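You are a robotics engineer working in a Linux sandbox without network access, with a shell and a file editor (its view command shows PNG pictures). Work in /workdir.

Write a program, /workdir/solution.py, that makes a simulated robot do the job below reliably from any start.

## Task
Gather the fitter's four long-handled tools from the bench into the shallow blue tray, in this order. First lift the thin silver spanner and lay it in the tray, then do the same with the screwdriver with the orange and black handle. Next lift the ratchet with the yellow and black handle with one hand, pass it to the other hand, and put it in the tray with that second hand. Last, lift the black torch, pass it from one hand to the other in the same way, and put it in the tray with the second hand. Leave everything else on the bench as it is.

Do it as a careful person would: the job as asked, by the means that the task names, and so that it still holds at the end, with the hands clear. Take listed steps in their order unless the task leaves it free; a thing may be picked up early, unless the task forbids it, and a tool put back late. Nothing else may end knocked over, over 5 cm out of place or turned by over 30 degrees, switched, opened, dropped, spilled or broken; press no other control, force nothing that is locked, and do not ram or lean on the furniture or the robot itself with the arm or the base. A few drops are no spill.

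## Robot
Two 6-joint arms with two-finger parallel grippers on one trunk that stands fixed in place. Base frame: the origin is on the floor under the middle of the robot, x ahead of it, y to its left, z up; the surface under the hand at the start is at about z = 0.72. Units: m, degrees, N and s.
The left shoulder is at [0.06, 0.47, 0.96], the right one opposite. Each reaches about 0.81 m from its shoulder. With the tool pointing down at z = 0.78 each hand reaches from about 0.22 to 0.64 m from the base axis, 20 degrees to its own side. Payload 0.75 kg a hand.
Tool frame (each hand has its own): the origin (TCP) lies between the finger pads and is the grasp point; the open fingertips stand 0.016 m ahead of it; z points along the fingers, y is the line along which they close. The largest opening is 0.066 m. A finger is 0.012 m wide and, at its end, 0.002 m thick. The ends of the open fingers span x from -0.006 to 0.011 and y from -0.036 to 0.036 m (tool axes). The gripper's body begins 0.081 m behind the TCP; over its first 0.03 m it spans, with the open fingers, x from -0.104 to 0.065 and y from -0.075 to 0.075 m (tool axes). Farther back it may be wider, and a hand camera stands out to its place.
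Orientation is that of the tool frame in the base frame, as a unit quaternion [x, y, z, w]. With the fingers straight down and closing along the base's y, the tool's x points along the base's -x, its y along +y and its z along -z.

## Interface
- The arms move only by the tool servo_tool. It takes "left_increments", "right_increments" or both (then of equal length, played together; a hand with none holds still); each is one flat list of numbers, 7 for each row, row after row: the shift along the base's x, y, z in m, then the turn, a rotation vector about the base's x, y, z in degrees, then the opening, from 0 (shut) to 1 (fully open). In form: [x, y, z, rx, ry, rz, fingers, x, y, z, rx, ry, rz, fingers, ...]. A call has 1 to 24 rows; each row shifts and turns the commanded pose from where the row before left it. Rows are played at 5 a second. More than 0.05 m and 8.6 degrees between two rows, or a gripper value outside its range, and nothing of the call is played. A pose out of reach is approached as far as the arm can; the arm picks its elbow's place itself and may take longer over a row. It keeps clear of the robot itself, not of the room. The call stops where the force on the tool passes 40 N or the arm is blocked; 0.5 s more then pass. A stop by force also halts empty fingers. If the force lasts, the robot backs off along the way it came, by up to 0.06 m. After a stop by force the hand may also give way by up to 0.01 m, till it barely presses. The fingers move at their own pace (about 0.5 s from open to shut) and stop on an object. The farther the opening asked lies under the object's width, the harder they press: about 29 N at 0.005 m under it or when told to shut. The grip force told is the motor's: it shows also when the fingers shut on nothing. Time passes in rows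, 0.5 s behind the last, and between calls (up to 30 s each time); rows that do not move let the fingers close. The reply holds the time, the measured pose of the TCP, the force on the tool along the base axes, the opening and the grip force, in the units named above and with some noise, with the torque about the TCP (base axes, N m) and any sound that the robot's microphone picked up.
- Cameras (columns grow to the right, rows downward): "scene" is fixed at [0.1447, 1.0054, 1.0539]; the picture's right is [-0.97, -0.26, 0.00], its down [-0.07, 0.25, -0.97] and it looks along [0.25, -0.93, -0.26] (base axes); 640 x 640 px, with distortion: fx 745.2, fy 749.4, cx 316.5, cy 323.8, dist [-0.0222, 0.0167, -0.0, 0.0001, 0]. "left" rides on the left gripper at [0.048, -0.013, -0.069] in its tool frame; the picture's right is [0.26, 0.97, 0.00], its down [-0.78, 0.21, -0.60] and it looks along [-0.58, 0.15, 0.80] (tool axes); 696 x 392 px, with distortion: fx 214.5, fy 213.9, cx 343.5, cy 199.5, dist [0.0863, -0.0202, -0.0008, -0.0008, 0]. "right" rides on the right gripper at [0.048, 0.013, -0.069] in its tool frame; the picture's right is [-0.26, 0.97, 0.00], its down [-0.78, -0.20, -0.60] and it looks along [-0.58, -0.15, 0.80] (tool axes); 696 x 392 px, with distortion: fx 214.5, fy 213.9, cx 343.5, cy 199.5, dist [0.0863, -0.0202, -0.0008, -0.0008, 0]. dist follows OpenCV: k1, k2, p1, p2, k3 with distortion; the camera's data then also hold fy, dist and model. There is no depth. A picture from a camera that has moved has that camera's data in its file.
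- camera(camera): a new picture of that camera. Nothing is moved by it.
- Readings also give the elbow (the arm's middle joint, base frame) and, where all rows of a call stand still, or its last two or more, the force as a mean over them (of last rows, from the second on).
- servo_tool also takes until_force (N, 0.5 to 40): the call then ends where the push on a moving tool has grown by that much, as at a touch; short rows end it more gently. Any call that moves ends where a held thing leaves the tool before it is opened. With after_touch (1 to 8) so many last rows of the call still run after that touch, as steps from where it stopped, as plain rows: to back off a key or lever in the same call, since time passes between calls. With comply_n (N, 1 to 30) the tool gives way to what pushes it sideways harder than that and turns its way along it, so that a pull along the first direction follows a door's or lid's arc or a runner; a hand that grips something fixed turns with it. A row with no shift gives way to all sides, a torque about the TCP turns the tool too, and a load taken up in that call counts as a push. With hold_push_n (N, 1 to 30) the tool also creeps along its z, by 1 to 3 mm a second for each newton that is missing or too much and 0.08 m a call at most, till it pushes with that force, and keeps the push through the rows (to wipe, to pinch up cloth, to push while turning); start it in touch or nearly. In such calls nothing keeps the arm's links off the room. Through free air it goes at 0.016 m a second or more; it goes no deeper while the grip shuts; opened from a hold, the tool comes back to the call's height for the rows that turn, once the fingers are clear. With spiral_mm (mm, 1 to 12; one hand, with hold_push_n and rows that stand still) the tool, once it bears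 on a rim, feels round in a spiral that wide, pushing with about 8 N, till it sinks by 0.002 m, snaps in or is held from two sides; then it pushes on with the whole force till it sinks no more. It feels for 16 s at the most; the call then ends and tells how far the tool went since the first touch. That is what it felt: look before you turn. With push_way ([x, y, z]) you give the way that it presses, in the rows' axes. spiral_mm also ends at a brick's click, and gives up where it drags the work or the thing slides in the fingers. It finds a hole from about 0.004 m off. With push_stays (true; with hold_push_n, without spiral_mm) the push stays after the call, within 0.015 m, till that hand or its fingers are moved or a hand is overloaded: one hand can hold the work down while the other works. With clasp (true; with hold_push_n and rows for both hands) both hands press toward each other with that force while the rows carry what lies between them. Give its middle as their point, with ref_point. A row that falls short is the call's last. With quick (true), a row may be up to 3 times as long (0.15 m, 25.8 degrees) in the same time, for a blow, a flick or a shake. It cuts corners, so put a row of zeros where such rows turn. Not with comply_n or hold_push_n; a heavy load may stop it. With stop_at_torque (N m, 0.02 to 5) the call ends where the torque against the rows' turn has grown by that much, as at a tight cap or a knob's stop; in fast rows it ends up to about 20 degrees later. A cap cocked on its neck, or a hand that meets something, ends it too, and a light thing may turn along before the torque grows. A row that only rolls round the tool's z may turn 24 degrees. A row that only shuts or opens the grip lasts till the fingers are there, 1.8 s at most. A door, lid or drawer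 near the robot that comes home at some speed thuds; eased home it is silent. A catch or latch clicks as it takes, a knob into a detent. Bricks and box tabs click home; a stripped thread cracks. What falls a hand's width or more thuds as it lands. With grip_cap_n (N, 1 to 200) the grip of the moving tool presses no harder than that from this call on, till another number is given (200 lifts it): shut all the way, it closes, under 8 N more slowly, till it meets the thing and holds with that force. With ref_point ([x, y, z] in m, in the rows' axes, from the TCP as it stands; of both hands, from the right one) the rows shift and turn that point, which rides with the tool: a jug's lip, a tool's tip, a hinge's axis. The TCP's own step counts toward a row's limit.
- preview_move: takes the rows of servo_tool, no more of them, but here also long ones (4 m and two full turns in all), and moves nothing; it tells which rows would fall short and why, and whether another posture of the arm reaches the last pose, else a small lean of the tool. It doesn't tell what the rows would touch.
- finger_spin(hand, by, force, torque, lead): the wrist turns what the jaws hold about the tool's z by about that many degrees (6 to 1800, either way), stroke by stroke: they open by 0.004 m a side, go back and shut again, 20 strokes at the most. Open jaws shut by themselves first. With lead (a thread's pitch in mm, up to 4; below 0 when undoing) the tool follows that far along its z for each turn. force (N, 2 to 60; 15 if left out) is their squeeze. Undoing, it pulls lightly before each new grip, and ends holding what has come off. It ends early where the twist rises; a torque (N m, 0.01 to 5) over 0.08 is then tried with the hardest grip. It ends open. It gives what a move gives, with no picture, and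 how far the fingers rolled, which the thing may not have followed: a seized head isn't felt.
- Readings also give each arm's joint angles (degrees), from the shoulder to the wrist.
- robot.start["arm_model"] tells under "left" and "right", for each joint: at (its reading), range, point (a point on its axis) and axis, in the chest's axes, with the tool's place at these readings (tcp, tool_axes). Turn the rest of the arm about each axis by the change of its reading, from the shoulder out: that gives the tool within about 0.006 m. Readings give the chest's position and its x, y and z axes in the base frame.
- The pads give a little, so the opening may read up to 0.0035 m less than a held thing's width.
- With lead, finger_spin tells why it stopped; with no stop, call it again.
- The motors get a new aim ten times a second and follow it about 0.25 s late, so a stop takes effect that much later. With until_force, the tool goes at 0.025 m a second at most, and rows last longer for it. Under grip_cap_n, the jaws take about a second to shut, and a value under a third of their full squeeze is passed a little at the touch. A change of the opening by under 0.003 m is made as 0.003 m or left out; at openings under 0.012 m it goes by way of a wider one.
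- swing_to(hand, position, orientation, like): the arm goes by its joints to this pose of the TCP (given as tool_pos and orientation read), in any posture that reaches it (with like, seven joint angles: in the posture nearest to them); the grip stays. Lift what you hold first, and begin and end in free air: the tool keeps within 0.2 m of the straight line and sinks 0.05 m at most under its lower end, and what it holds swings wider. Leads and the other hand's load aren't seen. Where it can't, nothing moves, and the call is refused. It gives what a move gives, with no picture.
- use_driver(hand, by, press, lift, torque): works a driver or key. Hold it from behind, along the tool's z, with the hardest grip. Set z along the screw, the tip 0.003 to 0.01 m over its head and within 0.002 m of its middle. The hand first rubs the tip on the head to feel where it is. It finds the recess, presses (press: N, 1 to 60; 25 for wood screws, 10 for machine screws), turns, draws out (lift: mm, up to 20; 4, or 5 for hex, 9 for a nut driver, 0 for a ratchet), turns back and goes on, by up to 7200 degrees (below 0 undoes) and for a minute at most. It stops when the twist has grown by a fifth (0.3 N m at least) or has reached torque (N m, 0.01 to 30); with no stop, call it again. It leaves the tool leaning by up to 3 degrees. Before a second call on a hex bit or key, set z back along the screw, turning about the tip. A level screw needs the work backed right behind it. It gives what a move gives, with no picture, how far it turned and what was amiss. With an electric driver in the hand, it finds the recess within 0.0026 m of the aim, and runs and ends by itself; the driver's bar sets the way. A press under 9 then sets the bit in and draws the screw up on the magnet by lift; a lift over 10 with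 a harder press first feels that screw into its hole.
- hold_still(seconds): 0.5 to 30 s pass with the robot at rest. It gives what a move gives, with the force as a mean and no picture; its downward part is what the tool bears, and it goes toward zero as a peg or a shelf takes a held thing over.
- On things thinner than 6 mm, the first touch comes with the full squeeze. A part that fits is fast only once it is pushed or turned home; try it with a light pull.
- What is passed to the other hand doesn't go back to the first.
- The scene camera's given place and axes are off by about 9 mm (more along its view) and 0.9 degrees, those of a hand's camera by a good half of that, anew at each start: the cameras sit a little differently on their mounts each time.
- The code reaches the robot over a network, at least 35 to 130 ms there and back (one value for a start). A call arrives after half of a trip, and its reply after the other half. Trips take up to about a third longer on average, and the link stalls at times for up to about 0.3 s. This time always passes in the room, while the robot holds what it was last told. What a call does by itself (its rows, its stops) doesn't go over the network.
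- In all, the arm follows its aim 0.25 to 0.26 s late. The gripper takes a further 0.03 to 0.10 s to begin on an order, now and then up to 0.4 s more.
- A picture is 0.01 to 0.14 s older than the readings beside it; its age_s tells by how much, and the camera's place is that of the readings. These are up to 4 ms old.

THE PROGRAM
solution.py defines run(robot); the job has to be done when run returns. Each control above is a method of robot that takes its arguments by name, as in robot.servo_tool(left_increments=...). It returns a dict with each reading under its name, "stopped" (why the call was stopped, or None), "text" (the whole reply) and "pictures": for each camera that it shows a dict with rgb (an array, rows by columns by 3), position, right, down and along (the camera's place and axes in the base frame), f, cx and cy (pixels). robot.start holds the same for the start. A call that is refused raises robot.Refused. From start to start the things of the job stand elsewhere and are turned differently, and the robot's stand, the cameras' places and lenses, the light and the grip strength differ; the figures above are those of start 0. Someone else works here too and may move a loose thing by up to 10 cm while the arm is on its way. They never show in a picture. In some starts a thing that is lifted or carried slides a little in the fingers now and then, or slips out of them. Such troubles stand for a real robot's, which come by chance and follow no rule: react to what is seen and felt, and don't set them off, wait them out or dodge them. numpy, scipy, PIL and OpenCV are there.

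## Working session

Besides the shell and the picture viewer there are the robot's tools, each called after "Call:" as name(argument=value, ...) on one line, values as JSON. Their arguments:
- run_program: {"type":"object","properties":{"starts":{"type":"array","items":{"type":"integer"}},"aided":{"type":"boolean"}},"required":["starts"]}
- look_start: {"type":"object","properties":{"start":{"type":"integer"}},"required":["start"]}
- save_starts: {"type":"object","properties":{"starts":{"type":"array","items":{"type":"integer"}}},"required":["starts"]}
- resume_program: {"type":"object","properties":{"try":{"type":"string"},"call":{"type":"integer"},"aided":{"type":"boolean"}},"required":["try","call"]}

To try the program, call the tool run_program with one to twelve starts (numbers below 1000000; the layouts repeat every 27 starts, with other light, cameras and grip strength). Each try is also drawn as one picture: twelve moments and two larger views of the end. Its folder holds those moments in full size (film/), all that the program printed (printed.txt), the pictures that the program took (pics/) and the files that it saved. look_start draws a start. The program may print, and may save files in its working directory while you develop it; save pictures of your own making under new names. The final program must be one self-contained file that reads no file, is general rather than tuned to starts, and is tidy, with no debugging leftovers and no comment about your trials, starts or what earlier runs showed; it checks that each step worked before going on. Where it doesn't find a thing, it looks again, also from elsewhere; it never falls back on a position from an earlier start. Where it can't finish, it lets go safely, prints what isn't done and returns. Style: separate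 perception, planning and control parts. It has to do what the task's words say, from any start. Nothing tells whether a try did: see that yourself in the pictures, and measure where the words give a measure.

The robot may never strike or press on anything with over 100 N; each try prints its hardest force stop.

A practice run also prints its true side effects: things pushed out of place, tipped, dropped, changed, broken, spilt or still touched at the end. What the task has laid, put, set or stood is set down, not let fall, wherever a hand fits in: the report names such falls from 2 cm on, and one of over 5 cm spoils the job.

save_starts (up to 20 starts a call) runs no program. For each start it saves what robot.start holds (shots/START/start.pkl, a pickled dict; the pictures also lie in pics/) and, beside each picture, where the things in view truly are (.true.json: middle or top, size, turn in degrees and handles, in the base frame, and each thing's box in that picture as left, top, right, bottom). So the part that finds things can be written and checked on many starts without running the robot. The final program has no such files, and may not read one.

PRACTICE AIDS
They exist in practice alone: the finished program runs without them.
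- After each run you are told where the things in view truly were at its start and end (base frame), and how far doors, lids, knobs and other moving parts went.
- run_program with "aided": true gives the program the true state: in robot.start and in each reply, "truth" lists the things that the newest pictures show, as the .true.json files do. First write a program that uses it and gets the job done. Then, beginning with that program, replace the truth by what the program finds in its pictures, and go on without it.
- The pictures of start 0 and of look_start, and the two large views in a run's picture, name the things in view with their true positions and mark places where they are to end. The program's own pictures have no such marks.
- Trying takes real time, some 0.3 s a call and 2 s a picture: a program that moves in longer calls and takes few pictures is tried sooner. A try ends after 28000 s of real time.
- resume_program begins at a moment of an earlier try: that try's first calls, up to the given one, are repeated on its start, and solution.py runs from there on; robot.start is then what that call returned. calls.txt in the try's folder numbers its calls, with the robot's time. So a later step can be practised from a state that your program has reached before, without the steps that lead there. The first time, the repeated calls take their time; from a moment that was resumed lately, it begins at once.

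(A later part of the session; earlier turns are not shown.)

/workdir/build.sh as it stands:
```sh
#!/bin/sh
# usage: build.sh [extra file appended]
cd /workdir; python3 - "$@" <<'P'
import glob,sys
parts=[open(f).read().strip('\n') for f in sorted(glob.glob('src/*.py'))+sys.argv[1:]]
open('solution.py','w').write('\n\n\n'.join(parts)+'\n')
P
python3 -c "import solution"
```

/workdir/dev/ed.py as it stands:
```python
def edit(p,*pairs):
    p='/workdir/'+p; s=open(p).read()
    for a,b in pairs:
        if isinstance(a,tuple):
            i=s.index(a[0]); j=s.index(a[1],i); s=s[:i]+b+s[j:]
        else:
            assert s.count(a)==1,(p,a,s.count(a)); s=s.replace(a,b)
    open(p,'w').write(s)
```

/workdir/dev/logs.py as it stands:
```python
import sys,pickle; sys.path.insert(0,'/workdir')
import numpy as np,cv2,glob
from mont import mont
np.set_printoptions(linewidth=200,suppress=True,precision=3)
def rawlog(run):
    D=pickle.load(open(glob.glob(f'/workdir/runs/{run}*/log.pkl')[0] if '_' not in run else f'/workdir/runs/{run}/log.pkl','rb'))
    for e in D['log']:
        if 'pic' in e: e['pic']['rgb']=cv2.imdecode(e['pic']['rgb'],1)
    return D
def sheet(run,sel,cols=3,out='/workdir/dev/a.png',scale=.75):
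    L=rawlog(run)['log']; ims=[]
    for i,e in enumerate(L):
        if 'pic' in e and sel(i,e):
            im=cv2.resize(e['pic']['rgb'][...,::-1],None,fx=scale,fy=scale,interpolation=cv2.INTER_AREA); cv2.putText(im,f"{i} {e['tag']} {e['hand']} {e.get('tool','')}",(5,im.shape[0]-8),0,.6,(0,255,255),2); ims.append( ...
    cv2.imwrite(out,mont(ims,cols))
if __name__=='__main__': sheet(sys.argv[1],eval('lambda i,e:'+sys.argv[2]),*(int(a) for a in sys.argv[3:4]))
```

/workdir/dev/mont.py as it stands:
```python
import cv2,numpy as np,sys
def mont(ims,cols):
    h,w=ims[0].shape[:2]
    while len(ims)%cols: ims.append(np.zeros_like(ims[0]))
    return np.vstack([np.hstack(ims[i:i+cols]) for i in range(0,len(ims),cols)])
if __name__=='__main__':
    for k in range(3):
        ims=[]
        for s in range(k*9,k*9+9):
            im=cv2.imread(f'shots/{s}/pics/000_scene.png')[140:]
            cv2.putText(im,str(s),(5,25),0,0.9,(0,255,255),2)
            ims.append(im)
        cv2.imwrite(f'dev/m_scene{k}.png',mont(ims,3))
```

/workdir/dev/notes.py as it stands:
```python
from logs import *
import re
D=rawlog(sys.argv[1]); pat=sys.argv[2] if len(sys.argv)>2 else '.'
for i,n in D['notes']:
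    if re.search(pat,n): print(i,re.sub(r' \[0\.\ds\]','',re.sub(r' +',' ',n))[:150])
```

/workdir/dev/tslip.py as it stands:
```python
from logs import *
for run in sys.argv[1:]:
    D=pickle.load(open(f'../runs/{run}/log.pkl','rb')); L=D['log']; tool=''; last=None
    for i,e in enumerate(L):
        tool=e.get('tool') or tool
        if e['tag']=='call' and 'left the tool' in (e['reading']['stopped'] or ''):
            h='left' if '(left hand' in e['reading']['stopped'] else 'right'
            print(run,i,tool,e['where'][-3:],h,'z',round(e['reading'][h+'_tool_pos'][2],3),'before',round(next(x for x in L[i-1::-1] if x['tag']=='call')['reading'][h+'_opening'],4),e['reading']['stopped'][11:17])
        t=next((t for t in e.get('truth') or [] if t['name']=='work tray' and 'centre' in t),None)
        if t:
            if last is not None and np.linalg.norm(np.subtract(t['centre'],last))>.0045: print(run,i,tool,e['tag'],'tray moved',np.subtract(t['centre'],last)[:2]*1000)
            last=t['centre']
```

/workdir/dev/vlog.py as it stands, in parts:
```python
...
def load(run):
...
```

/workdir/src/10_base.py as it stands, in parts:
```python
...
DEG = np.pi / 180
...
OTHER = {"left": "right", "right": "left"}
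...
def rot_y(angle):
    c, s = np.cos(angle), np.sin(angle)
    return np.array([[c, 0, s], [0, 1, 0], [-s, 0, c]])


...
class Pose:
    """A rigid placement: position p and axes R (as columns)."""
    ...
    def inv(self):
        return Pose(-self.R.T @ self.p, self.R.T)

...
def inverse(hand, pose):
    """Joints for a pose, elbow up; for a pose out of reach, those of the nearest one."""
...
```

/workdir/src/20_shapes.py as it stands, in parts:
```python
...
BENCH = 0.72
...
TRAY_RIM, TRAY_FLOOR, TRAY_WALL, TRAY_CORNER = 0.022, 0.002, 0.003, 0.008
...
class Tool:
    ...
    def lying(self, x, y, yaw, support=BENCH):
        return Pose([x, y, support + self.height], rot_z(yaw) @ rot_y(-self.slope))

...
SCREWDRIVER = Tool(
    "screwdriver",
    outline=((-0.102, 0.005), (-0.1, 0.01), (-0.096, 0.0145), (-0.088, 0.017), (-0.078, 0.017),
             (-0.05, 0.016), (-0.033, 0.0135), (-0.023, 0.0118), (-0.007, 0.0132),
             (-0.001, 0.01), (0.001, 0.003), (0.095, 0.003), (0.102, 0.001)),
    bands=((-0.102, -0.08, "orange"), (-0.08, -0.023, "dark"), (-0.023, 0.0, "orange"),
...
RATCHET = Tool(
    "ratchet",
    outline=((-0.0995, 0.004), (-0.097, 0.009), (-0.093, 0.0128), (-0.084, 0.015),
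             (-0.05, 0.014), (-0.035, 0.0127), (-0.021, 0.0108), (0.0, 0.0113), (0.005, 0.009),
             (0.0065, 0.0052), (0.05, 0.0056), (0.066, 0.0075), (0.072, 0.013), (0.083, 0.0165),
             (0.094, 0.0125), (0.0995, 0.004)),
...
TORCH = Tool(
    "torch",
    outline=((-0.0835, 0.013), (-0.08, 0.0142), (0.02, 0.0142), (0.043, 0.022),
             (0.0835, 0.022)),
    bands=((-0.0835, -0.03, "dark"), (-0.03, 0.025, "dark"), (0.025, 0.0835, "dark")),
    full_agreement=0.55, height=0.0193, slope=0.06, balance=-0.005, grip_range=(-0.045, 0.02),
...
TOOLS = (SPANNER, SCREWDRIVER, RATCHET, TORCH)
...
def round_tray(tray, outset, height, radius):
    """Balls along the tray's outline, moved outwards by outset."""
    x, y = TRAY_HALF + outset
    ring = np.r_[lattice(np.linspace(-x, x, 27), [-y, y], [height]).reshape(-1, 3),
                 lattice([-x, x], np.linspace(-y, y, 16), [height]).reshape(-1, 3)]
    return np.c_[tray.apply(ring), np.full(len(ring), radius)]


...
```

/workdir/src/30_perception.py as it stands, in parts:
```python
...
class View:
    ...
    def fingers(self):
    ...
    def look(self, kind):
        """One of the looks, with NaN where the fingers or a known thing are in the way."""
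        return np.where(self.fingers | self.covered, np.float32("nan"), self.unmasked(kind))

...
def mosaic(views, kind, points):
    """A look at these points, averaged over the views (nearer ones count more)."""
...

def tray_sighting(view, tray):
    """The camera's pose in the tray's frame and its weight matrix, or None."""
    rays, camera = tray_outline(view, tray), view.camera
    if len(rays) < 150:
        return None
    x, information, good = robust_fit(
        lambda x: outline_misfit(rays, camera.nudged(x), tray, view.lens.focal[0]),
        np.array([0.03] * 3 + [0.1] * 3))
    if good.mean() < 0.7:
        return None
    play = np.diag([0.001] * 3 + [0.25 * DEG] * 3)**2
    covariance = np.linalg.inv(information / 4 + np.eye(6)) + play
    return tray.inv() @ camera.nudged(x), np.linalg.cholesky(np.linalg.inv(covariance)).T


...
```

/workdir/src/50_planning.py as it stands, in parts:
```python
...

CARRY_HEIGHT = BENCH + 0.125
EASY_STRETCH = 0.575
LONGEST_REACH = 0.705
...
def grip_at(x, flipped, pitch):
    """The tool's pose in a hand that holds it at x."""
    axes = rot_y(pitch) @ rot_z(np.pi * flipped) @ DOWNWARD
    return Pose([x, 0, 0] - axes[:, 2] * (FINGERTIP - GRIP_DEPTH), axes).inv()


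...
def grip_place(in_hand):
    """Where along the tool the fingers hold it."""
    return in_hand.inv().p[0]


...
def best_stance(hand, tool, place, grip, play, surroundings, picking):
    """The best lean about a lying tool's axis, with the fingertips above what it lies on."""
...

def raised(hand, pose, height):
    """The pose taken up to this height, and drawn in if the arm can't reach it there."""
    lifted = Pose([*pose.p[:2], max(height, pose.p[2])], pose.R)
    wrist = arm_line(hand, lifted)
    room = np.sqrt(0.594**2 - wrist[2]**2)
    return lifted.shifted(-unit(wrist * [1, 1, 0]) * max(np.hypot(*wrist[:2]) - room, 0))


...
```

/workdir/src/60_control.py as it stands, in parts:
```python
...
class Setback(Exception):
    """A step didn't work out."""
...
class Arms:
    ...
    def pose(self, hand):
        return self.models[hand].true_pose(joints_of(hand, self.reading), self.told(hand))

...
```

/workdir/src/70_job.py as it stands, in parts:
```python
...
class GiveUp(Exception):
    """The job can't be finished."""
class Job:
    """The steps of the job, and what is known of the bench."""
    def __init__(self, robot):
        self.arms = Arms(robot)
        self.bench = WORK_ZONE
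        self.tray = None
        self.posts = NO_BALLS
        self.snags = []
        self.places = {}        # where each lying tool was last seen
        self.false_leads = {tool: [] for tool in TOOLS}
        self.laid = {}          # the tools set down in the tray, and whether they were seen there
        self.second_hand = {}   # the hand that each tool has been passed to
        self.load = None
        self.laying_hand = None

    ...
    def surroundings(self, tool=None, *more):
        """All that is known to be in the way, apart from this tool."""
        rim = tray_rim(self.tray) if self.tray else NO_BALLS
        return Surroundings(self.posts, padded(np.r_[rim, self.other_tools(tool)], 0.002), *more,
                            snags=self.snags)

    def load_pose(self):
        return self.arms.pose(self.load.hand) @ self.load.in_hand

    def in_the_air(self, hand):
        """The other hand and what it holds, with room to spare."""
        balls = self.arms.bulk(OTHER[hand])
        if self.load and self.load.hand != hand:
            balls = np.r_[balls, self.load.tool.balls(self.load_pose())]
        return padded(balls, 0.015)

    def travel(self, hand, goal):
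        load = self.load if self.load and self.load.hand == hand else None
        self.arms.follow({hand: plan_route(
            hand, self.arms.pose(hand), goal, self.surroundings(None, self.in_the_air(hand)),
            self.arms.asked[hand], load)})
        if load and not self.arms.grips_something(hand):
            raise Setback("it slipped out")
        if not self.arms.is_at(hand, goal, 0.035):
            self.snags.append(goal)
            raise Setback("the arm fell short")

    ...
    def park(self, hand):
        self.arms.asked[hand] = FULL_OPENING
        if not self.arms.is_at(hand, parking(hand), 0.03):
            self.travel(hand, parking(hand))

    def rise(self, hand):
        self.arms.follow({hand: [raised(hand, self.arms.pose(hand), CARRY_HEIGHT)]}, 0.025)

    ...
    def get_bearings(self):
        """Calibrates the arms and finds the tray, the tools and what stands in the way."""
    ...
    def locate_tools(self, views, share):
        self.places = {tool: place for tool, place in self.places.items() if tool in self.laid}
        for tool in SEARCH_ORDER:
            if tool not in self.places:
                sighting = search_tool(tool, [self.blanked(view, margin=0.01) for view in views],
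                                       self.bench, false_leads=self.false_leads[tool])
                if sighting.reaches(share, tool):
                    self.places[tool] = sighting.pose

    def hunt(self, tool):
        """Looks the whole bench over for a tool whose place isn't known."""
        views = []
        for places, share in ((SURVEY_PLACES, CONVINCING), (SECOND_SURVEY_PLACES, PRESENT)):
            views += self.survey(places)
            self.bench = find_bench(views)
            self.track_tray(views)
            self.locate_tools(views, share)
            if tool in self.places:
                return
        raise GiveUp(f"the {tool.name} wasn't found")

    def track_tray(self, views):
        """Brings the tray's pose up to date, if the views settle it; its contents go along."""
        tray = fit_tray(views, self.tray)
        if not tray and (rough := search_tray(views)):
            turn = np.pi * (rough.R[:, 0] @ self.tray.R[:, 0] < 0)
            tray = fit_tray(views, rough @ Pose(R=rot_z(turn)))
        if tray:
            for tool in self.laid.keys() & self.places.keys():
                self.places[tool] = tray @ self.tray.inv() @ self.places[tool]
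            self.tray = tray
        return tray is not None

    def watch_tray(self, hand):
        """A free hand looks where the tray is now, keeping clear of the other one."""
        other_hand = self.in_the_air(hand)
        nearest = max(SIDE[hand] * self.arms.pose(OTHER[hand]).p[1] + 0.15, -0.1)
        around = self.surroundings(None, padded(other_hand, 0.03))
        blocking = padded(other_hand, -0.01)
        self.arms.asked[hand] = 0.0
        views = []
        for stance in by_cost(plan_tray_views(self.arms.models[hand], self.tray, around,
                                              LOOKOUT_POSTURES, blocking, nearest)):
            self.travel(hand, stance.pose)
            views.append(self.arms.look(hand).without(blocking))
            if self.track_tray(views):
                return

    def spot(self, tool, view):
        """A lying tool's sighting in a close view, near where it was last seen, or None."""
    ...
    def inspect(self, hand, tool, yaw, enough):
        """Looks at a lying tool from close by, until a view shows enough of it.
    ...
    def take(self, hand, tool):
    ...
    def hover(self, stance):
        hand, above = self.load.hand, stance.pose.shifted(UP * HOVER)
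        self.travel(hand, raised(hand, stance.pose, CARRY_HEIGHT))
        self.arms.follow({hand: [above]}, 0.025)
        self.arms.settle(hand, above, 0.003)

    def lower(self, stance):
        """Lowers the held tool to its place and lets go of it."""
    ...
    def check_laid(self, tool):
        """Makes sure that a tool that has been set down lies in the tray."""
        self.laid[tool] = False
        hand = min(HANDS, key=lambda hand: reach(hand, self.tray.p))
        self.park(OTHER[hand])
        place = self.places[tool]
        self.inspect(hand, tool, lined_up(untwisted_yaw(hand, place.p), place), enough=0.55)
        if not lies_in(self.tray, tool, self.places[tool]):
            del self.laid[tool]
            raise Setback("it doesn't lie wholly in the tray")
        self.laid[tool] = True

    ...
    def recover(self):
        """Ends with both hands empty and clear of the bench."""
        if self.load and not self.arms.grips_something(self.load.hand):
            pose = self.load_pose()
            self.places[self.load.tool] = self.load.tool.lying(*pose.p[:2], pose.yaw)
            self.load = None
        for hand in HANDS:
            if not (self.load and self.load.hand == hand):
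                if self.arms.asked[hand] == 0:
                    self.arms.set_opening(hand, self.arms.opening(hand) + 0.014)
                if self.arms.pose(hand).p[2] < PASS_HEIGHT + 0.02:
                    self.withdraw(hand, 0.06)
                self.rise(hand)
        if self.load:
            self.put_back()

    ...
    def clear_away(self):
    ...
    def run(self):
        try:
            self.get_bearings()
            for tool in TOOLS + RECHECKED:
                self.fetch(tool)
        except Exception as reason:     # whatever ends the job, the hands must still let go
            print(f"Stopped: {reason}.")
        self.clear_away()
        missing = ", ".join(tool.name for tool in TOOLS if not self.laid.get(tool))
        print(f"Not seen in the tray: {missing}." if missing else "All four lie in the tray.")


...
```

```bash
cd /workdir/dev && python3 - <<'P'
from ed import edit
edit('src/30_perception.py',
('''def tray_sighting(view, tray):''','''def shows_tray(views, tray):
    """Whether there is blue where the tray should be, as far as that place is in view."""
    blue = mosaic(views, "blue", round_tray(tray, -0.005, TRAY_RIM / 2, 0.0)[:, :3])
    return np.isfinite(blue).mean() < 0.2 or np.nanmean(blue) > 0.3


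def tray_sighting(view, tray):'''))
edit('src/50_planning.py',
('CARRY_HEIGHT = BENCH + 0.125\n',''),
('''def raised(hand, pose, height):
    """The pose taken up to this height, and drawn in if the arm can't reach it there."""
''','''def raised(hand, pose, load):
    """The pose taken up to carrying height, and drawn in if the arm can't reach it there.

    A load clears the tray at that height even if it swings down in the fingers.
    """
    overhang = load.tool.half_length + abs(grip_place(load.in_hand)) if load else 0.0
    height = BENCH + TRAY_RIM + max(0.95 * overhang, 0.1)
'''))
edit('src/70_job.py',
("""        self.tray = None
""","""        self.tray = None
        self.tray_seen = True   # whether the last look for the tray has shown it
"""),
('''    def load_pose(self):
''','''    def load_of(self, hand):
        return self.load if self.load and self.load.hand == hand else None

    def load_pose(self):
'''),
("        if self.load and self.load.hand != hand:\n","        if self.load_of(OTHER[hand]):\n"),
("        load = self.load if self.load and self.load.hand == hand else None\n","        load = self.load_of(hand)\n"),
("raised(hand, self.arms.pose(hand), CARRY_HEIGHT)","raised(hand, self.arms.pose(hand), self.load_of(hand))"),
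("raised(hand, stance.pose, CARRY_HEIGHT)","raised(hand, stance.pose, self.load)"),
("            if not (self.load and self.load.hand == hand):\n","            if not self.load_of(hand):\n"),
('''"""Looks the whole bench over for a tool whose place isn't known."""''','''"""Looks the whole bench over when the place of a tool or of the tray isn't known."""'''),
('''            if tool in self.places:
                return
        raise GiveUp(f"the {tool.name} wasn't found")
''','''            if tool in self.places and self.tray_seen:
                return
        raise GiveUp(f"the {tool.name if self.tray_seen else 'tray'} wasn't found")
'''),
('''            self.tray = tray
        return tray is not None
''','''            self.tray = tray
        self.tray_seen = tray is not None or shows_tray(views, self.tray)
        return tray is not None

    def confirm_tray(self):
        if not self.tray_seen:
            raise Setback("the tray isn't where it was")
'''),
('''            if self.track_tray(views):
                return
''','''            if self.track_tray(views):
                break
        self.confirm_tray()
'''),
('''enough=0.55)
''','''enough=0.55)
        self.confirm_tray()
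'''),
("""                if tool not in self.places:
                    self.hunt(tool)""","""                if tool not in self.places or not self.tray_seen:
                    self.hunt(tool)"""),
("""tool.name for tool in TOOLS if not self.laid.get(tool))""","""tool.name for tool in TOOLS
                            if not (self.tray_seen and self.laid.get(tool)))"""))
P
cd /workdir; grep -n CARRY_HEIGHT src/*.py dev/*.py; cat dev/inject.py
```

```text
dev/exp_droop.py:57:                print(tool.name,x,str(e)[:80]); A.set_opening(h,.06); A.follow({h:[raised(h,A.pose(h),CARRY_HEIGHT)]}); self.look(h,'hover',tool)
dev/inject.py:24:    s.travel(s.load.hand,raised(s.load.hand,stance.pose,CARRY_HEIGHT)); _maybe(s,'carry'); _hover(s,stance)
dev/solution_v1.py:1044:CARRY_HEIGHT = BENCH + 0.125
dev/solution_v1.py:1789:        self.arms.follow({hand: [raised(hand, self.arms.pose(hand), CARRY_HEIGHT)]}, 0.025)
dev/solution_v1.py:2071:        self.travel(hand, raised(hand, stance.pose, CARRY_HEIGHT))
import os
def _ticket():
    for k in range(100):
        try: os.close(os.open(f'/tmp/ticket{k}',os.O_CREAT|os.O_EXCL)); return k
        except FileExistsError: pass
FAULTS=[('ratchet','examine_offer'),('torch','examine_offer'),('ratchet','watch_tray'),('torch','carry'),('spanner','carry'),('screwdriver','carry'),
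        ('torch','rise'),('ratchet','carry'),('torch','watch_tray'),('screwdriver','watch_tray'),('ratchet','rise'),('spanner','watch_tray')]
FAULT=[]
def _maybe(s,where):
    if not FAULT: FAULT.extend([FAULTS[_ticket()%len(FAULTS)],True]); print('fault',FAULT[0])
    if FAULT[1] and s.load and FAULT[0]==(s.load.tool.name,where):
        FAULT[1]=False; h=s.load.hand; s.arms.set_opening(h,s.arms.opening(h)+.008); s.arms.set_opening(h,0); raise Stopped('injected drop')
def _inj(name,where,before):
    fn=getattr(Job,name)
    def _w(s,*a,**k):
        if before: _maybe(s,where)
        r=fn(s,*a,**k)
        if not before: _maybe(s,where)
        return r
    setattr(Job,name,_w)
_inj('examine_offer','examine_offer',False); _inj('watch_tray','watch_tray',False); _inj('rise','rise',False)
_hover=Job.hover
def _h(s,stance):
    s.travel(s.load.hand,raised(s.load.hand,stance.pose,CARRY_HEIGHT)); _maybe(s,'carry'); _hover(s,stance)
Job.hover=_h
```

```bash
cd /workdir && sed -i 's/CARRY_HEIGHT/s.load/' dev/inject.py && cat > dev/swing.py <<'P'
import os
def _ticket():
    for k in range(100):
        try: os.close(os.open(f'/tmp/ticket{k}',os.O_CREAT|os.O_EXCL)); return k
        except FileExistsError: pass
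SW={'done':set()}
def _angle():
    if 'a' not in SW: SW['a']=(46,56,66)[_ticket()%3]; print('swing',SW['a'])
    return SW['a']*DEG
_grips_at=grips_at
def grips_at(x):
    for t,xs,sg in((SCREWDRIVER,(SCREWDRIVER.balance,),-1),(RATCHET,RATCHET.pass_grips[1:],1)):
        if x in xs and t.name not in SW['done']:
            return [(grip_at(x,f,sg*_angle()/2),0.0) for f in (False,True)]
    return _grips_at(x)
_lay=Job.lay_in_tray
def _l(s):
    t=s.load.tool
    if t in(SCREWDRIVER,RATCHET) and t.name not in SW['done']:
        SW['done'].add(t.name)
        if abs(s.load.in_hand.R[2,0])>.25:
            g=Pose([grip_place(s.load.in_hand),0,0]); s.rise(s.load.hand)
            s.load.in_hand=s.load.in_hand@g@Pose(R=rot_y(_angle()*(1 if t is RATCHET else -1)))@g.inv(); print('swung',t.name)
    _lay(s)
Job.lay_in_tray=_l
P
rm -f /tmp/ticket*; ./build.sh dev/spy.py dev/swing.py
```

```text
(no output)
```

Call:
run_program(starts=[16,12,13,5,6,9], aided=true)

```text
start 16: the program ran to its end; ended at 351 s after 179 calls; force stops 0; side effects: none; picture: runs/031_start16/film.png
truly, at the start (base frame, m): spanner middle [0.405, -0.291, 0.724], turned 11.0 degrees; work tray top [0.346, 0.024, 0.722], turned -146.0 degrees; cross screwdriver middle [0.381, 0.378, 0.735], turned 17.0 degrees; ratchet middle [0.504, 0.253, 0.736], turned -176.0 degrees; work tray middle [0.346, 0.024, 0.731], turned -146.0 degrees; torch middle [0.292, 0.558, 0.742], turned 169.0 degrees; cleaner spray bottle trigger middle [0.554, -0.155, 0.9], turned to -0.0 degrees (shut 0.0, open 20.0); cleaner spray bottle middle [0.57, -0.182, 0.832], turned -60.0 degrees; rubber stamp middle [0.58, 0.468, 0.759], turned -80.0 degrees; red-taped reject bush middle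 [0.63, -0.01, 0.756], turned -90.0 degrees; metal sleeve middle [0.61, 0.348, 0.755], turned -90.0 degrees; grooved bush middle [0.65, 0.11, 0.756], turned -90.0 degrees
truly, at the end (base frame, m): spanner middle [0.345, -0.001, 0.728], turned 35.0 degrees; work tray top [0.347, 0.024, 0.722], turned -147.0 degrees; cross screwdriver middle [0.33, 0.023, 0.739], turned 31.0 degrees; ratchet middle [0.384, -0.006, 0.736], turned 34.0 degrees; work tray middle [0.347, 0.024, 0.731], turned -147.0 degrees; torch middle [0.344, 0.077, 0.739], turned 34.0 degrees; oil bottle cap middle [0.58, -0.352, 0.897], turned -90.0 degrees; way oil bottle middle [0.58, -0.352, 0.811], turned -90.0 degrees; cleaner spray bottle trigger middle [0.554, -0.155, 0.9], turned to -0.0 degrees (shut 0.0, open 20.0); rubber stamp middle [0.58, 0.468, 0.759], turned -80.0 degrees; cleaner spray bottle middle [0.57, -0.182, 0.832], turned -60.0 degrees; metal sleeve middle [0.61, 0.348, 0.755], turned -90.0 degrees
truly, parts that move: cleaner spray bottle trigger turns from 0 (shut) to 20 (open) degrees: -0 at the start, -0 to -0 on the way, -0 at the end; gauge plunger slides from 0 (shut) to 14 (open) mm: -0 at the start, -0 to -0 on the way, -0 at the end; press ram slides from 0 (shut) to 19 (open) mm: 0 at the start, 0 to 0 on the way, 0 at the end; press lever turns from 0 (shut) to 58 (open) degrees: -0 at the start, -0 to -0 on the way, -0 at the end; left bench drawer slides from 0 (shut) to 340 (open) mm: 0 at the start, 0 to 0 on the way, 0 at the end; parts scale tare button slides from 0 (shut) to 2 (open) mm: -0 at the start, -0 to -0 on the way, -0 at the end; right bench drawer slides from 0 (shut) to 340 (open) mm: 0 at the start, 0 to 0 on the way, 0 at the end
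swing 46
swung screwdriver
swung ratchet
All four lie in the tray.

start 12: the program ran to its end; ended at 426 s after 221 calls; force stops 0; side effects: work tray was pushed out of place; picture: runs/031_start12/film.png
truly, at the start (base frame, m): spanner middle [0.311, -0.256, 0.724], turned -166.0 degrees; work tray top [0.372, -0.019, 0.722], turned 179.0 degrees; cross screwdriver middle [0.283, 0.361, 0.735], turned 176.0 degrees; ratchet middle [0.492, 0.187, 0.736], turned -11.0 degrees; work tray middle [0.372, -0.019, 0.731], turned 179.0 degrees; torch middle [0.293, 0.585, 0.742], turned 103.0 degrees; cleaner spray bottle trigger middle [0.504, -0.208, 0.9], turned to -0.0 degrees (shut 0.0, open 20.0); red-taped reject bush middle [0.58, -0.01, 0.756], turned -90.0 degrees; cleaner spray bottle middle [0.52, -0.235, 0.832], turned -60.0 degrees; rubber stamp middle [0.53, 0.415, 0.759], turned -80.0 degrees; grooved bush middle [0.6, 0.11, 0.756], turned -90.0 degrees; metal sleeve middle [0.56, 0.295, 0.755], turned -90.0 degrees
truly, at the end (base frame, m): spanner middle [0.379, -0.12, 0.728], turned 12.0 degrees; cross screwdriver middle [0.375, -0.108, 0.733], turned -12.0 degrees; ratchet middle [0.415, -0.147, 0.74], turned 10.0 degrees; work tray middle [0.396, -0.103, 0.731], turned -172.0 degrees; torch middle [0.426, -0.051, 0.739], turned 11.0 degrees; oil bottle cap middle [0.53, -0.405, 0.897], turned -90.0 degrees; cleaner spray bottle trigger middle [0.504, -0.208, 0.9], turned to -0.0 degrees (shut 0.0, open 20.0); way oil bottle middle [0.53, -0.405, 0.811], turned -90.0 degrees; cleaner spray bottle middle [0.52, -0.235, 0.832], turned -60.0 degrees; rubber stamp middle [0.53, 0.415, 0.759], turned -80.0 degrees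; metal sleeve middle [0.56, 0.295, 0.755], turned -90.0 degrees
truly, parts that move: cleaner spray bottle trigger turns from 0 (shut) to 20 (open) degrees: -0 at the start, -0 to -0 on the way, -0 at the end; gauge plunger slides from 0 (shut) to 14 (open) mm: -0 at the start, -0 to -0 on the way, -0 at the end; parts scale tare button slides from 0 (shut) to 2 (open) mm: -0 at the start, -0 to -0 on the way, -0 at the end; press ram slides from 0 (shut) to 19 (open) mm: 0 at the start, 0 to 0 on the way, 0 at the end; press lever turns from 0 (shut) to 58 (open) degrees: -0 at the start, -0 to -0 on the way, -0 at the end; left bench drawer slides from 0 (shut) to 340 (open) mm: 0 at the start, 0 to 0 on the way, 0 at the end
swing 56
The screwdriver: it has been moved.
swung screwdriver
The ratchet: stopped in row 1 (right hand): the held thing left the tool.
swung ratchet
All four lie in the tray.

start 13: the program ran to its end; ended at 460 s after 249 calls; force stops 0; side effects: none; picture: runs/031_start13/film.png
truly, at the start (base frame, m): spanner middle [0.292, -0.258, 0.724], turned -155.0 degrees; work tray top [0.358, -0.001, 0.722], turned 177.0 degrees; cross screwdriver middle [0.477, 0.3, 0.735], turned 0.0 degrees; ratchet middle [0.426, 0.176, 0.736], turned 39.0 degrees; work tray middle [0.358, -0.001, 0.731], turned 177.0 degrees; torch middle [0.458, 0.386, 0.742], turned -159.0 degrees; cleaner spray bottle trigger middle [0.601, -0.233, 0.9], turned to -0.0 degrees (shut 0.0, open 20.0); red-taped reject bush middle [0.63, 0.04, 0.756], turned -90.0 degrees; rubber stamp middle [0.627, 0.39, 0.759], turned -80.0 degrees; metal sleeve middle [0.657, 0.27, 0.755], turned -90.0 degrees; grooved bush middle [0.65, 0.16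, 0.756], turned -90.0 degrees; cleaner spray bottle middle [0.617, -0.26, 0.832], turned -60.0 degrees
truly, at the end (base frame, m): spanner middle [0.339, -0.01, 0.728], turned 1.0 degrees; work tray top [0.358, 0.001, 0.722], turned 178.0 degrees; cross screwdriver middle [0.355, 0.043, 0.736], turned -179.0 degrees; ratchet middle [0.38, 0.005, 0.737], turned -6.0 degrees; work tray middle [0.358, 0.001, 0.731], turned 178.0 degrees; torch middle [0.381, -0.034, 0.739], turned 176.0 degrees; oil bottle cap middle [0.627, -0.43, 0.897], turned -90.0 degrees; cleaner spray bottle trigger middle [0.601, -0.233, 0.9], turned to -0.0 degrees (shut 0.0, open 20.0); way oil bottle middle [0.627, -0.43, 0.811], turned -90.0 degrees; cleaner spray bottle middle [0.617, -0.26, 0.832], turned -60.0 degrees; rubber stamp middle [0.627, 0.39, 0.759], turned -80.0 degrees
truly, parts that move: cleaner spray bottle trigger turns from 0 (shut) to 20 (open) degrees: -0 at the start, -0 to -0 on the way, -0 at the end; gauge plunger slides from 0 (shut) to 14 (open) mm: -0 at the start, -0 to -0 on the way, -0 at the end; press lever turns from 0 (shut) to 58 (open) degrees: -0 at the start, -0 to -0 on the way, -0 at the end; press ram slides from 0 (shut) to 19 (open) mm: 0 at the start, 0 to 0 on the way, 0 at the end; left bench drawer slides from 0 (shut) to 340 (open) mm: 0 at the start, 0 to 0 on the way, 0 at the end; right bench drawer slides from 0 (shut) to 340 (open) mm: 0 at the start, 0 to 0 on the way, 0 at the end; parts scale tare button slides from 0 (shut) to 2 (open) mm: -0 at the start, -0 to -0 on the way, -0 at the end
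swing 56
The screwdriver: it has been moved.
The screwdriver: stopped in row 9 (left hand): the held thing left the tool.
swung screwdriver
The ratchet: stopped in row 5 (left hand): the held thing left the tool.
The ratchet: the fingers didn't get hold of it.
The ratchet: stopped in row 5 (left hand): the held thing left the tool.
swung ratchet
All four lie in the tray.

start 5: the program ran to its end; ended at 452 s after 232 calls; force stops 1, the hardest at 40 N; side effects: none; picture: runs/031_start5/film.png
truly, at the start (base frame, m): spanner middle [0.451, -0.226, 0.724], turned 86.0 degrees; work tray top [0.297, -0.077, 0.722], turned 87.0 degrees; cross screwdriver middle [0.357, 0.207, 0.735], turned -176.0 degrees; ratchet middle [0.531, 0.078, 0.736], turned 95.0 degrees; work tray middle [0.297, -0.077, 0.731], turned 87.0 degrees; torch middle [0.402, 0.383, 0.742], turned 19.0 degrees; metal sleeve middle [0.61, 0.274, 0.755], turned -90.0 degrees; rubber stamp middle [0.58, 0.394, 0.759], turned -80.0 degrees; grooved bush middle [0.65, 0.11, 0.756], turned -90.0 degrees; cleaner spray bottle trigger middle [0.554, -0.229, 0.9], turned to -0.0 degrees (shut 0.0, open 20.0); red-taped reject bush middle [0.63, -0.01, 0.756], turned -90.0 degrees; cleaner spray bottle middle [0.57, -0.256, 0.832], turned -60.0 degrees; white wiper cloth middle [0.822, 0.278, 0.723], its own corners [[0.7, 0.38, 0.725], [0.718, 0.163, 0.723], [0.937, 0.18, 0.724], [0.92, 0.397, 0.723]], 100% lying open
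truly, at the end (base frame, m): spanner middle [0.316, -0.061, 0.728], turned -96.0 degrees; work tray top [0.293, -0.073, 0.722], turned 88.0 degrees; cross screwdriver middle [0.284, -0.061, 0.739], turned -93.0 degrees; ratchet middle [0.339, -0.091, 0.736], turned -92.0 degrees; work tray middle [0.293, -0.073, 0.731], turned 88.0 degrees; torch middle [0.249, -0.099, 0.74], turned -90.0 degrees; oil bottle cap middle [0.58, -0.426, 0.897], turned -90.0 degrees; cleaner spray bottle trigger middle [0.554, -0.229, 0.9], turned to -0.0 degrees (shut 0.0, open 20.0); way oil bottle middle [0.58, -0.426, 0.811], turned -90.0 degrees; cleaner spray bottle middle [0.57, -0.256, 0.832], turned -60.0 degrees; rubber stamp middle [0.58, 0.394, 0.759], turned -80.0 degrees; metal sleeve middle [0.61, 0.274, 0.755], turned -90.0 degrees
truly, parts that move: cleaner spray bottle trigger turns from 0 (shut) to 20 (open) degrees: -0 at the start, -0 to -0 on the way, -0 at the end; gauge plunger slides from 0 (shut) to 14 (open) mm: -0 at the start, -0 to -0 on the way, -0 at the end; press ram slides from 0 (shut) to 19 (open) mm: 0 at the start, 0 to 0 on the way, 0 at the end; press lever turns from 0 (shut) to 58 (open) degrees: -0 at the start, -0 to -0 on the way, -0 at the end; right bench drawer slides from 0 (shut) to 340 (open) mm: 0 at the start, 0 to 0 on the way, 0 at the end; parts scale tare button slides from 0 (shut) to 2 (open) mm: -0 at the start, -0 to -0 on the way, -0 at the end; left bench drawer slides from 0 (shut) to 340 (open) mm: 0 at the start, 0 to 0 on the way, 0 at the end
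swing 66
swung screwdriver
The screwdriver: something was in the way.
The ratchet: it has been moved.
swung ratchet
All four lie in the tray.

start 6: the program ran to its end; ended at 624 s after 329 calls; force stops 8, the hardest at 40 N; side effects: work tray was pushed out of place; ratchet is still touched; picture: runs/031_start6/film.png
truly, at the start (base frame, m): spanner middle [0.352, -0.295, 0.724], turned 164.0 degrees; work tray top [0.322, -0.053, 0.722], turned 109.0 degrees; cross screwdriver middle [0.362, 0.359, 0.735], turned -15.0 degrees; ratchet middle [0.348, 0.197, 0.736], turned 29.0 degrees; work tray middle [0.322, -0.053, 0.731], turned 109.0 degrees; torch middle [0.421, 0.572, 0.742], turned 157.0 degrees; cleaner spray bottle trigger middle [0.504, -0.194, 0.9], turned to -0.0 degrees (shut 0.0, open 20.0); rubber stamp middle [0.53, 0.429, 0.759], turned -80.0 degrees; metal sleeve middle [0.56, 0.309, 0.755], turned -90.0 degrees; red-taped reject bush middle [0.58, -0.01, 0.756], turned -90.0 degrees; cleaner spray bottle middle [0.52, -0.221, 0.832], turned -60.0 degrees; grooved bush middle [0.6, 0.11, 0.756], turned -90.0 degrees; marker pen middle [0.655, 0.55, 0.729], turned -96.0 degrees
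truly, at the end (base frame, m): spanner middle [0.272, -0.144, 0.728], turned 117.0 degrees; work tray top [0.282, -0.119, 0.722], turned 117.0 degrees; cross screwdriver middle [0.298, -0.114, 0.739], turned 116.0 degrees; ratchet middle [0.18, -0.035, 0.755], turned 67.0 degrees; work tray middle [0.282, -0.119, 0.731], turned 117.0 degrees; torch middle [0.421, 0.572, 0.742], turned 157.0 degrees; oil bottle cap middle [0.53, -0.391, 0.897], turned -90.0 degrees; way oil bottle middle [0.53, -0.391, 0.811], turned -90.0 degrees; rubber stamp middle [0.53, 0.429, 0.759], turned -80.0 degrees; cleaner spray bottle middle [0.52, -0.221, 0.832], turned -60.0 degrees; metal sleeve middle [0.56, 0.309, 0.755], turned -90.0 degrees
truly, parts that move: cleaner spray bottle trigger turns from 0 (shut) to 20 (open) degrees: -0 at the start, -0 to -0 on the way, -0 at the end; gauge plunger slides from 0 (shut) to 14 (open) mm: -0 at the start, -0 to -0 on the way, -0 at the end; parts scale tare button slides from 0 (shut) to 2 (open) mm: -0 at the start, -0 to -0 on the way, -0 at the end; press ram slides from 0 (shut) to 19 (open) mm: 0 at the start, 0 to 0 on the way, 0 at the end; press lever turns from 0 (shut) to 58 (open) degrees: -0 at the start, -0 to -0 on the way, -0 at the end
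swing 66
swung screwdriver
The screwdriver: something was in the way.
The ratchet: the fingers didn't get hold of it.
The ratchet: the fingers didn't get hold of it.
The ratchet: the fingers didn't get hold of it.
The ratchet: the fingers didn't get hold of it.
swung ratchet
The ratchet: stopped in row 14 (right hand): the held thing left the tool.
The ratchet: stopped in row 6 (right hand): the force on the tool passed its limit at 40 N (the readings are from after the stop).
The ratchet: stopped in row 8 (right hand): the force on the tool passed its limit at 40 N (the readings are from after the stop).
The ratchet: stopped in row 3 (right hand): the held thing left the tool.
Stopped: the ratchet couldn't be put in the tray.
Not seen in the tray: ratchet, torch.

start 9: the program ran to its end; ended at 420 s after 229 calls; force stops 0; side effects: none; picture: runs/031_start9/film.png
truly, at the start (base frame, m): spanner middle [0.395, -0.287, 0.724], turned 115.0 degrees; work tray top [0.37, 0.049, 0.722], turned -161.0 degrees; cross screwdriver middle [0.33, 0.401, 0.735], turned -36.0 degrees; ratchet middle [0.448, 0.269, 0.736], turned 173.0 degrees; work tray middle [0.37, 0.049, 0.731], turned -161.0 degrees; torch middle [0.388, 0.669, 0.742], turned 113.0 degrees; cleaner spray bottle trigger middle [0.554, -0.105, 0.9], turned to -0.0 degrees (shut 0.0, open 20.0); cleaner spray bottle middle [0.57, -0.132, 0.832], turned -60.0 degrees; red-taped reject bush middle [0.63, -0.01, 0.756], turned -90.0 degrees; metal sleeve middle [0.61, 0.398, 0.755], turned -90.0 degrees; grooved bush middle [0.65, 0.11, 0.756], turned -90.0 degrees; rubber stamp middle [0.58, 0.518, 0.759], turned -80.0 degrees; right bench drawer middle [0.395, -0.207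, 0.594], slid to 0.0 (shut 0.0, open 0.34)
truly, at the end (base frame, m): spanner middle [0.376, 0.037, 0.728], turned -159.0 degrees; work tray top [0.37, 0.048, 0.722], turned -161.0 degrees; cross screwdriver middle [0.351, 0.079, 0.736], turned 15.0 degrees; ratchet middle [0.371, 0.006, 0.736], turned -159.0 degrees; work tray middle [0.37, 0.048, 0.731], turned -161.0 degrees; torch middle [0.396, 0.076, 0.74], turned 21.0 degrees; oil bottle cap middle [0.58, -0.302, 0.897], turned -90.0 degrees; way oil bottle middle [0.58, -0.302, 0.811], turned -90.0 degrees; rubber stamp middle [0.58, 0.518, 0.759], turned -80.0 degrees; metal sleeve middle [0.61, 0.398, 0.755], turned -90.0 degrees; cleaner spray bottle trigger middle [0.554, -0.105, 0.9], turned to -0.0 degrees (shut 0.0, open 20.0); cleaner spray bottle middle [0.57, -0.132, 0.832], turned -60.0 degrees
truly, parts that move: cleaner spray bottle trigger turns from 0 (shut) to 20 (open) degrees: -0 at the start, -0 to -0 on the way, -0 at the end; right bench drawer slides from 0 (shut) to 340 (open) mm: 0 at the start, 0 to 0 on the way, 0 at the end; gauge plunger slides from 0 (shut) to 14 (open) mm: -0 at the start, -0 to -0 on the way, -0 at the end; press ram slides from 0 (shut) to 19 (open) mm: 0 at the start, 0 to 0 on the way, 0 at the end; press lever turns from 0 (shut) to 58 (open) degrees: -0 at the start, -0 to -0 on the way, -0 at the end; left bench drawer slides from 0 (shut) to 340 (open) mm: 0 at the start, 0 to 0 on the way, 0 at the end; parts scale tare button slides from 0 (shut) to 2 (open) mm: -0 at the start, -0 to -0 on the way, -0 at the end
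swing 46
The screwdriver: it has been moved.
The screwdriver: stopped in row 7 (left hand): the held thing left the tool.
swung screwdriver
swung ratchet
The torch: stopped in row 6 (left hand): the held thing left the tool.
The torch: stopped in row 7 (left hand): the held thing left the tool.
All four lie in the tray.
```

```bash
cd /workdir && ./build.sh && cd dev && python3 tslip.py 031_start12 031_start6 031_start5; python3 notes.py 031_start12 'swung|>>>>|plan_laying|close_in|fit_tray|====' | cut -c1-150 | sed -n 8,70p
```

```text
031_start12 98 screwdriver watch_tray tray moved [ 22. -91.]
031_start12 132 ratchet ['fetch', 'hand_over', 'set_opening'] right z 0.874 before 0.0231 row 1 
031_start12 172 ratchet inspect tray moved [3. 5.]
031_start6 90 screwdriver watch_tray tray moved [-47. -61.]
031_start6 296 ratchet ['hover', 'travel', 'follow'] right z 0.891 before 0.0144 row 14
031_start6 323 ratchet ['put_back', 'rise', 'follow'] right z 0.856 before 0.01 row 3 
65 close_in right short 3.0 off [ 1. -2. -3.]
72 fit_tray ('[-0. -1. 0.] -0.4', 1)
72 ==== screwdriver
72 >>>> swing 56
72 plan_laying screwdriver left cost 4.8 at [ 6. 12. 14.] tilt 26
75 plan_laying screwdriver left cost 4.8 at [ 6. 12. 14.] tilt 26
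77 >>>> The screwdriver: it has been moved.
80 plan_laying screwdriver left cost 4.7 at [ 6. 12. 14.] tilt 26
84 plan_laying screwdriver left cost 4.8 at [ 6. 12. 14.] tilt 26
88 close_in left short -0.8 off [-0. -0. 1.]
92 >>>> swung screwdriver
92 plan_laying screwdriver left cost 7.1 at [-16. 12. 14.] tilt 38
99 fit_tray ('[ 22. -92. 0.] 9.6', 1)
99 plan_laying screwdriver left cost 39.3 at [-16. 12. 14.] tilt 52
103 fit_tray ('[-1. 4. 0.] -0.1', 1)
105 close_in left short 0.7 off [-0. 1. 1.]
112 fit_tray ('[ 2. -2. 0.] -0.5', 1)
112 ==== ratchet
121 close_in left short -1.4 off [ 1. -1. 1.]
124 plan_laying ratchet right cost 5.4 at [ 9. -51. 14.] tilt 28
131 close_in right short 1.3 off [-0. -0. -1.]
133 >>>> The ratchet: stopped in row 1 (right hand): the held thing left the tool.
144 close_in right short 3.6 off [ 2. 0. -3.]
146 plan_laying ratchet right cost 7.9 at [ 9. -51. 14.] tilt 25
148 plan_laying ratchet right cost 7.9 at [ 9. -51. 14.] tilt 25
152 close_in right short 0.7 off [ 0. 1. -1.]
156 >>>> swung ratchet
156 plan_laying ratchet right cost 3.9 at [ 9. -51. 14.] tilt 33
164 fit_tray ('[2. 2. 0.] 0.4', 1)
167 close_in right short 7.6 off [-8. 2. -5.]
173 fit_tray ('[2. 1. 0.] -0.4', 1)
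173 ==== torch
181 close_in left short -0.7 off [0. 1. 1.]
184 plan_laying torch right cost 1.7 at [34. 42. 21.] tilt 3
194 close_in right short -0.8 off [-0. -0. 1.]
199 plan_laying torch right cost 1.8 at [34. 42. 21.] tilt 4
203 fit_tray ('[2. 3. 0.] 0.5', 1)
207 close_in right short 1.6 off [-0. 0. -2.]
213 fit_tray ('[-2. -0. 0.] -0.6', 1)
213 ==== screwdriver
215 fit_tray ('[ 0. -0. 0.] -0.2', 1)
215 ==== ratchet
217 fit_tray ('[-0. -0. 0.] 0.0', 1)
221 >>>> All four lie in the tray.
```

```bash
cd /workdir/dev && python3 logs.py 031_start12 'e["tag"]=="watch_tray" or "check_laid" in e["where"]' 3
```

```text
(no output)
```

View /workdir/dev/a.png

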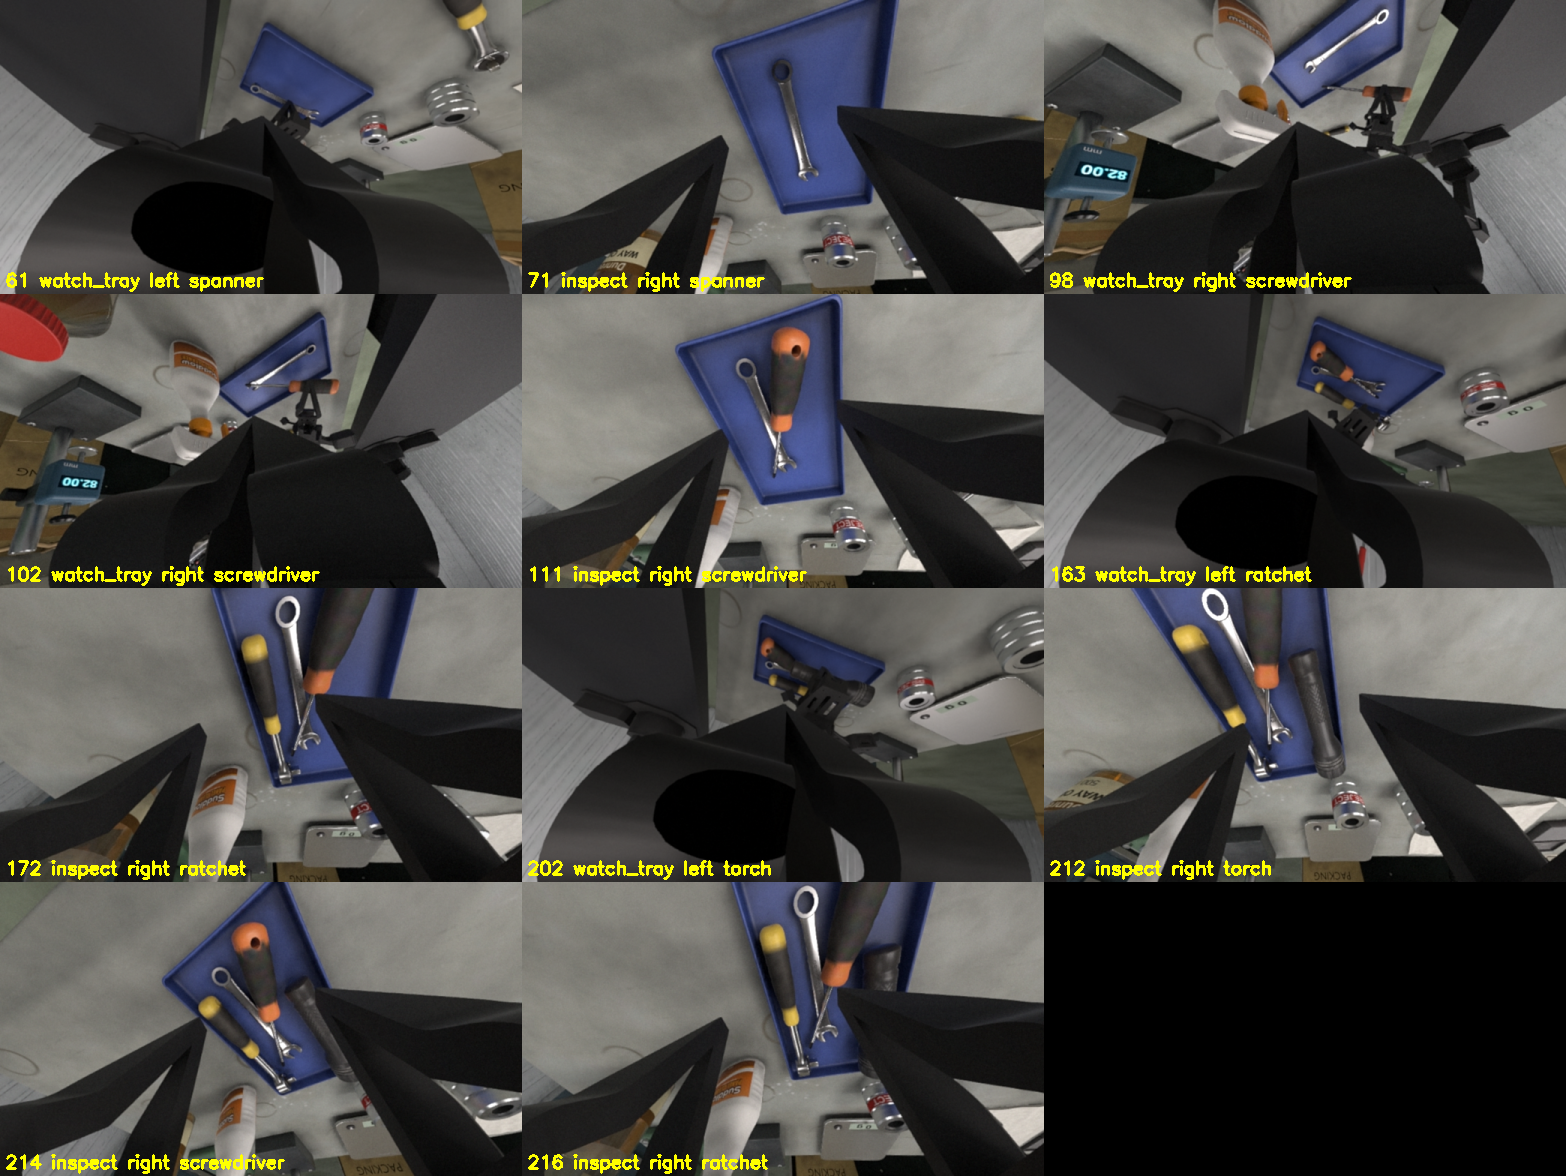

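```bash
cd /workdir && cat > dev/exp_held.py <<'P'
import os
def _ticket():
    for k in range(100):
        try: os.close(os.open(f'/tmp/ticket{k}',os.O_CREAT|os.O_EXCL)); return k
        except FileExistsError: pass
def held(s,h): s.arms.look(h)
def _run(s):
    k=_ticket(); rng=np.random.default_rng(k); s.get_bearings(); h='left'
    for tool,x in((SCREWDRIVER,(-.045,-.028)[k%2]),(RATCHET,.05),(TORCH,-.021)):
        s.cur=tool.name
        for n,(f,p) in enumerate(((0,0),(1,0),(k%2,38),(1-k%2,-38),(k//2%2,(-20,20)[k%2]))):
            try:
                s.recover()
                if tool not in s.places: s.hunt(tool)
                s.park('right')
                g=grip_at(x,f,p*DEG); st=best_stance(h,tool,s.places[tool],g,.026,s.surroundings(tool),True)
                if st.cost>25: print('skip',tool.name,f,p,round(st.cost)); continue
                s.inspect(h,tool,st.pose.yaw,.8); place=s.places[tool]
                st=best_stance(h,tool,place,g,.026,s.surroundings(tool),True)
                s.plan_grasp=lambda *a:st
                s.take(h,tool); s.rise(h); held(s,h)
                over=[best_stance(h,tool,s.tray@tool.lying(0,.02,y,TRAY_FLOOR),s.load.in_hand,.01,s.surroundings(),False) for y in(0,np.pi)]
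                o=min(over,key=lambda o:min(o.cost,30)+abs(inverse(h,o.pose)[5]-inverse(h,st.pose)[5]))
                if o.cost<30: s.travel(h,raised(h,o.pose,s.load)); held(s,h)
                s.hover(st); s.lower(st); s.rise(h)
            except Setback as e: print(tool.name,f,p,str(e)[:60])
    s.clear_away()
Job.run=_run
P
rm -f /tmp/ticket*; ./build.sh dev/spy.py dev/exp_held.py
```

```text
(no output)
```

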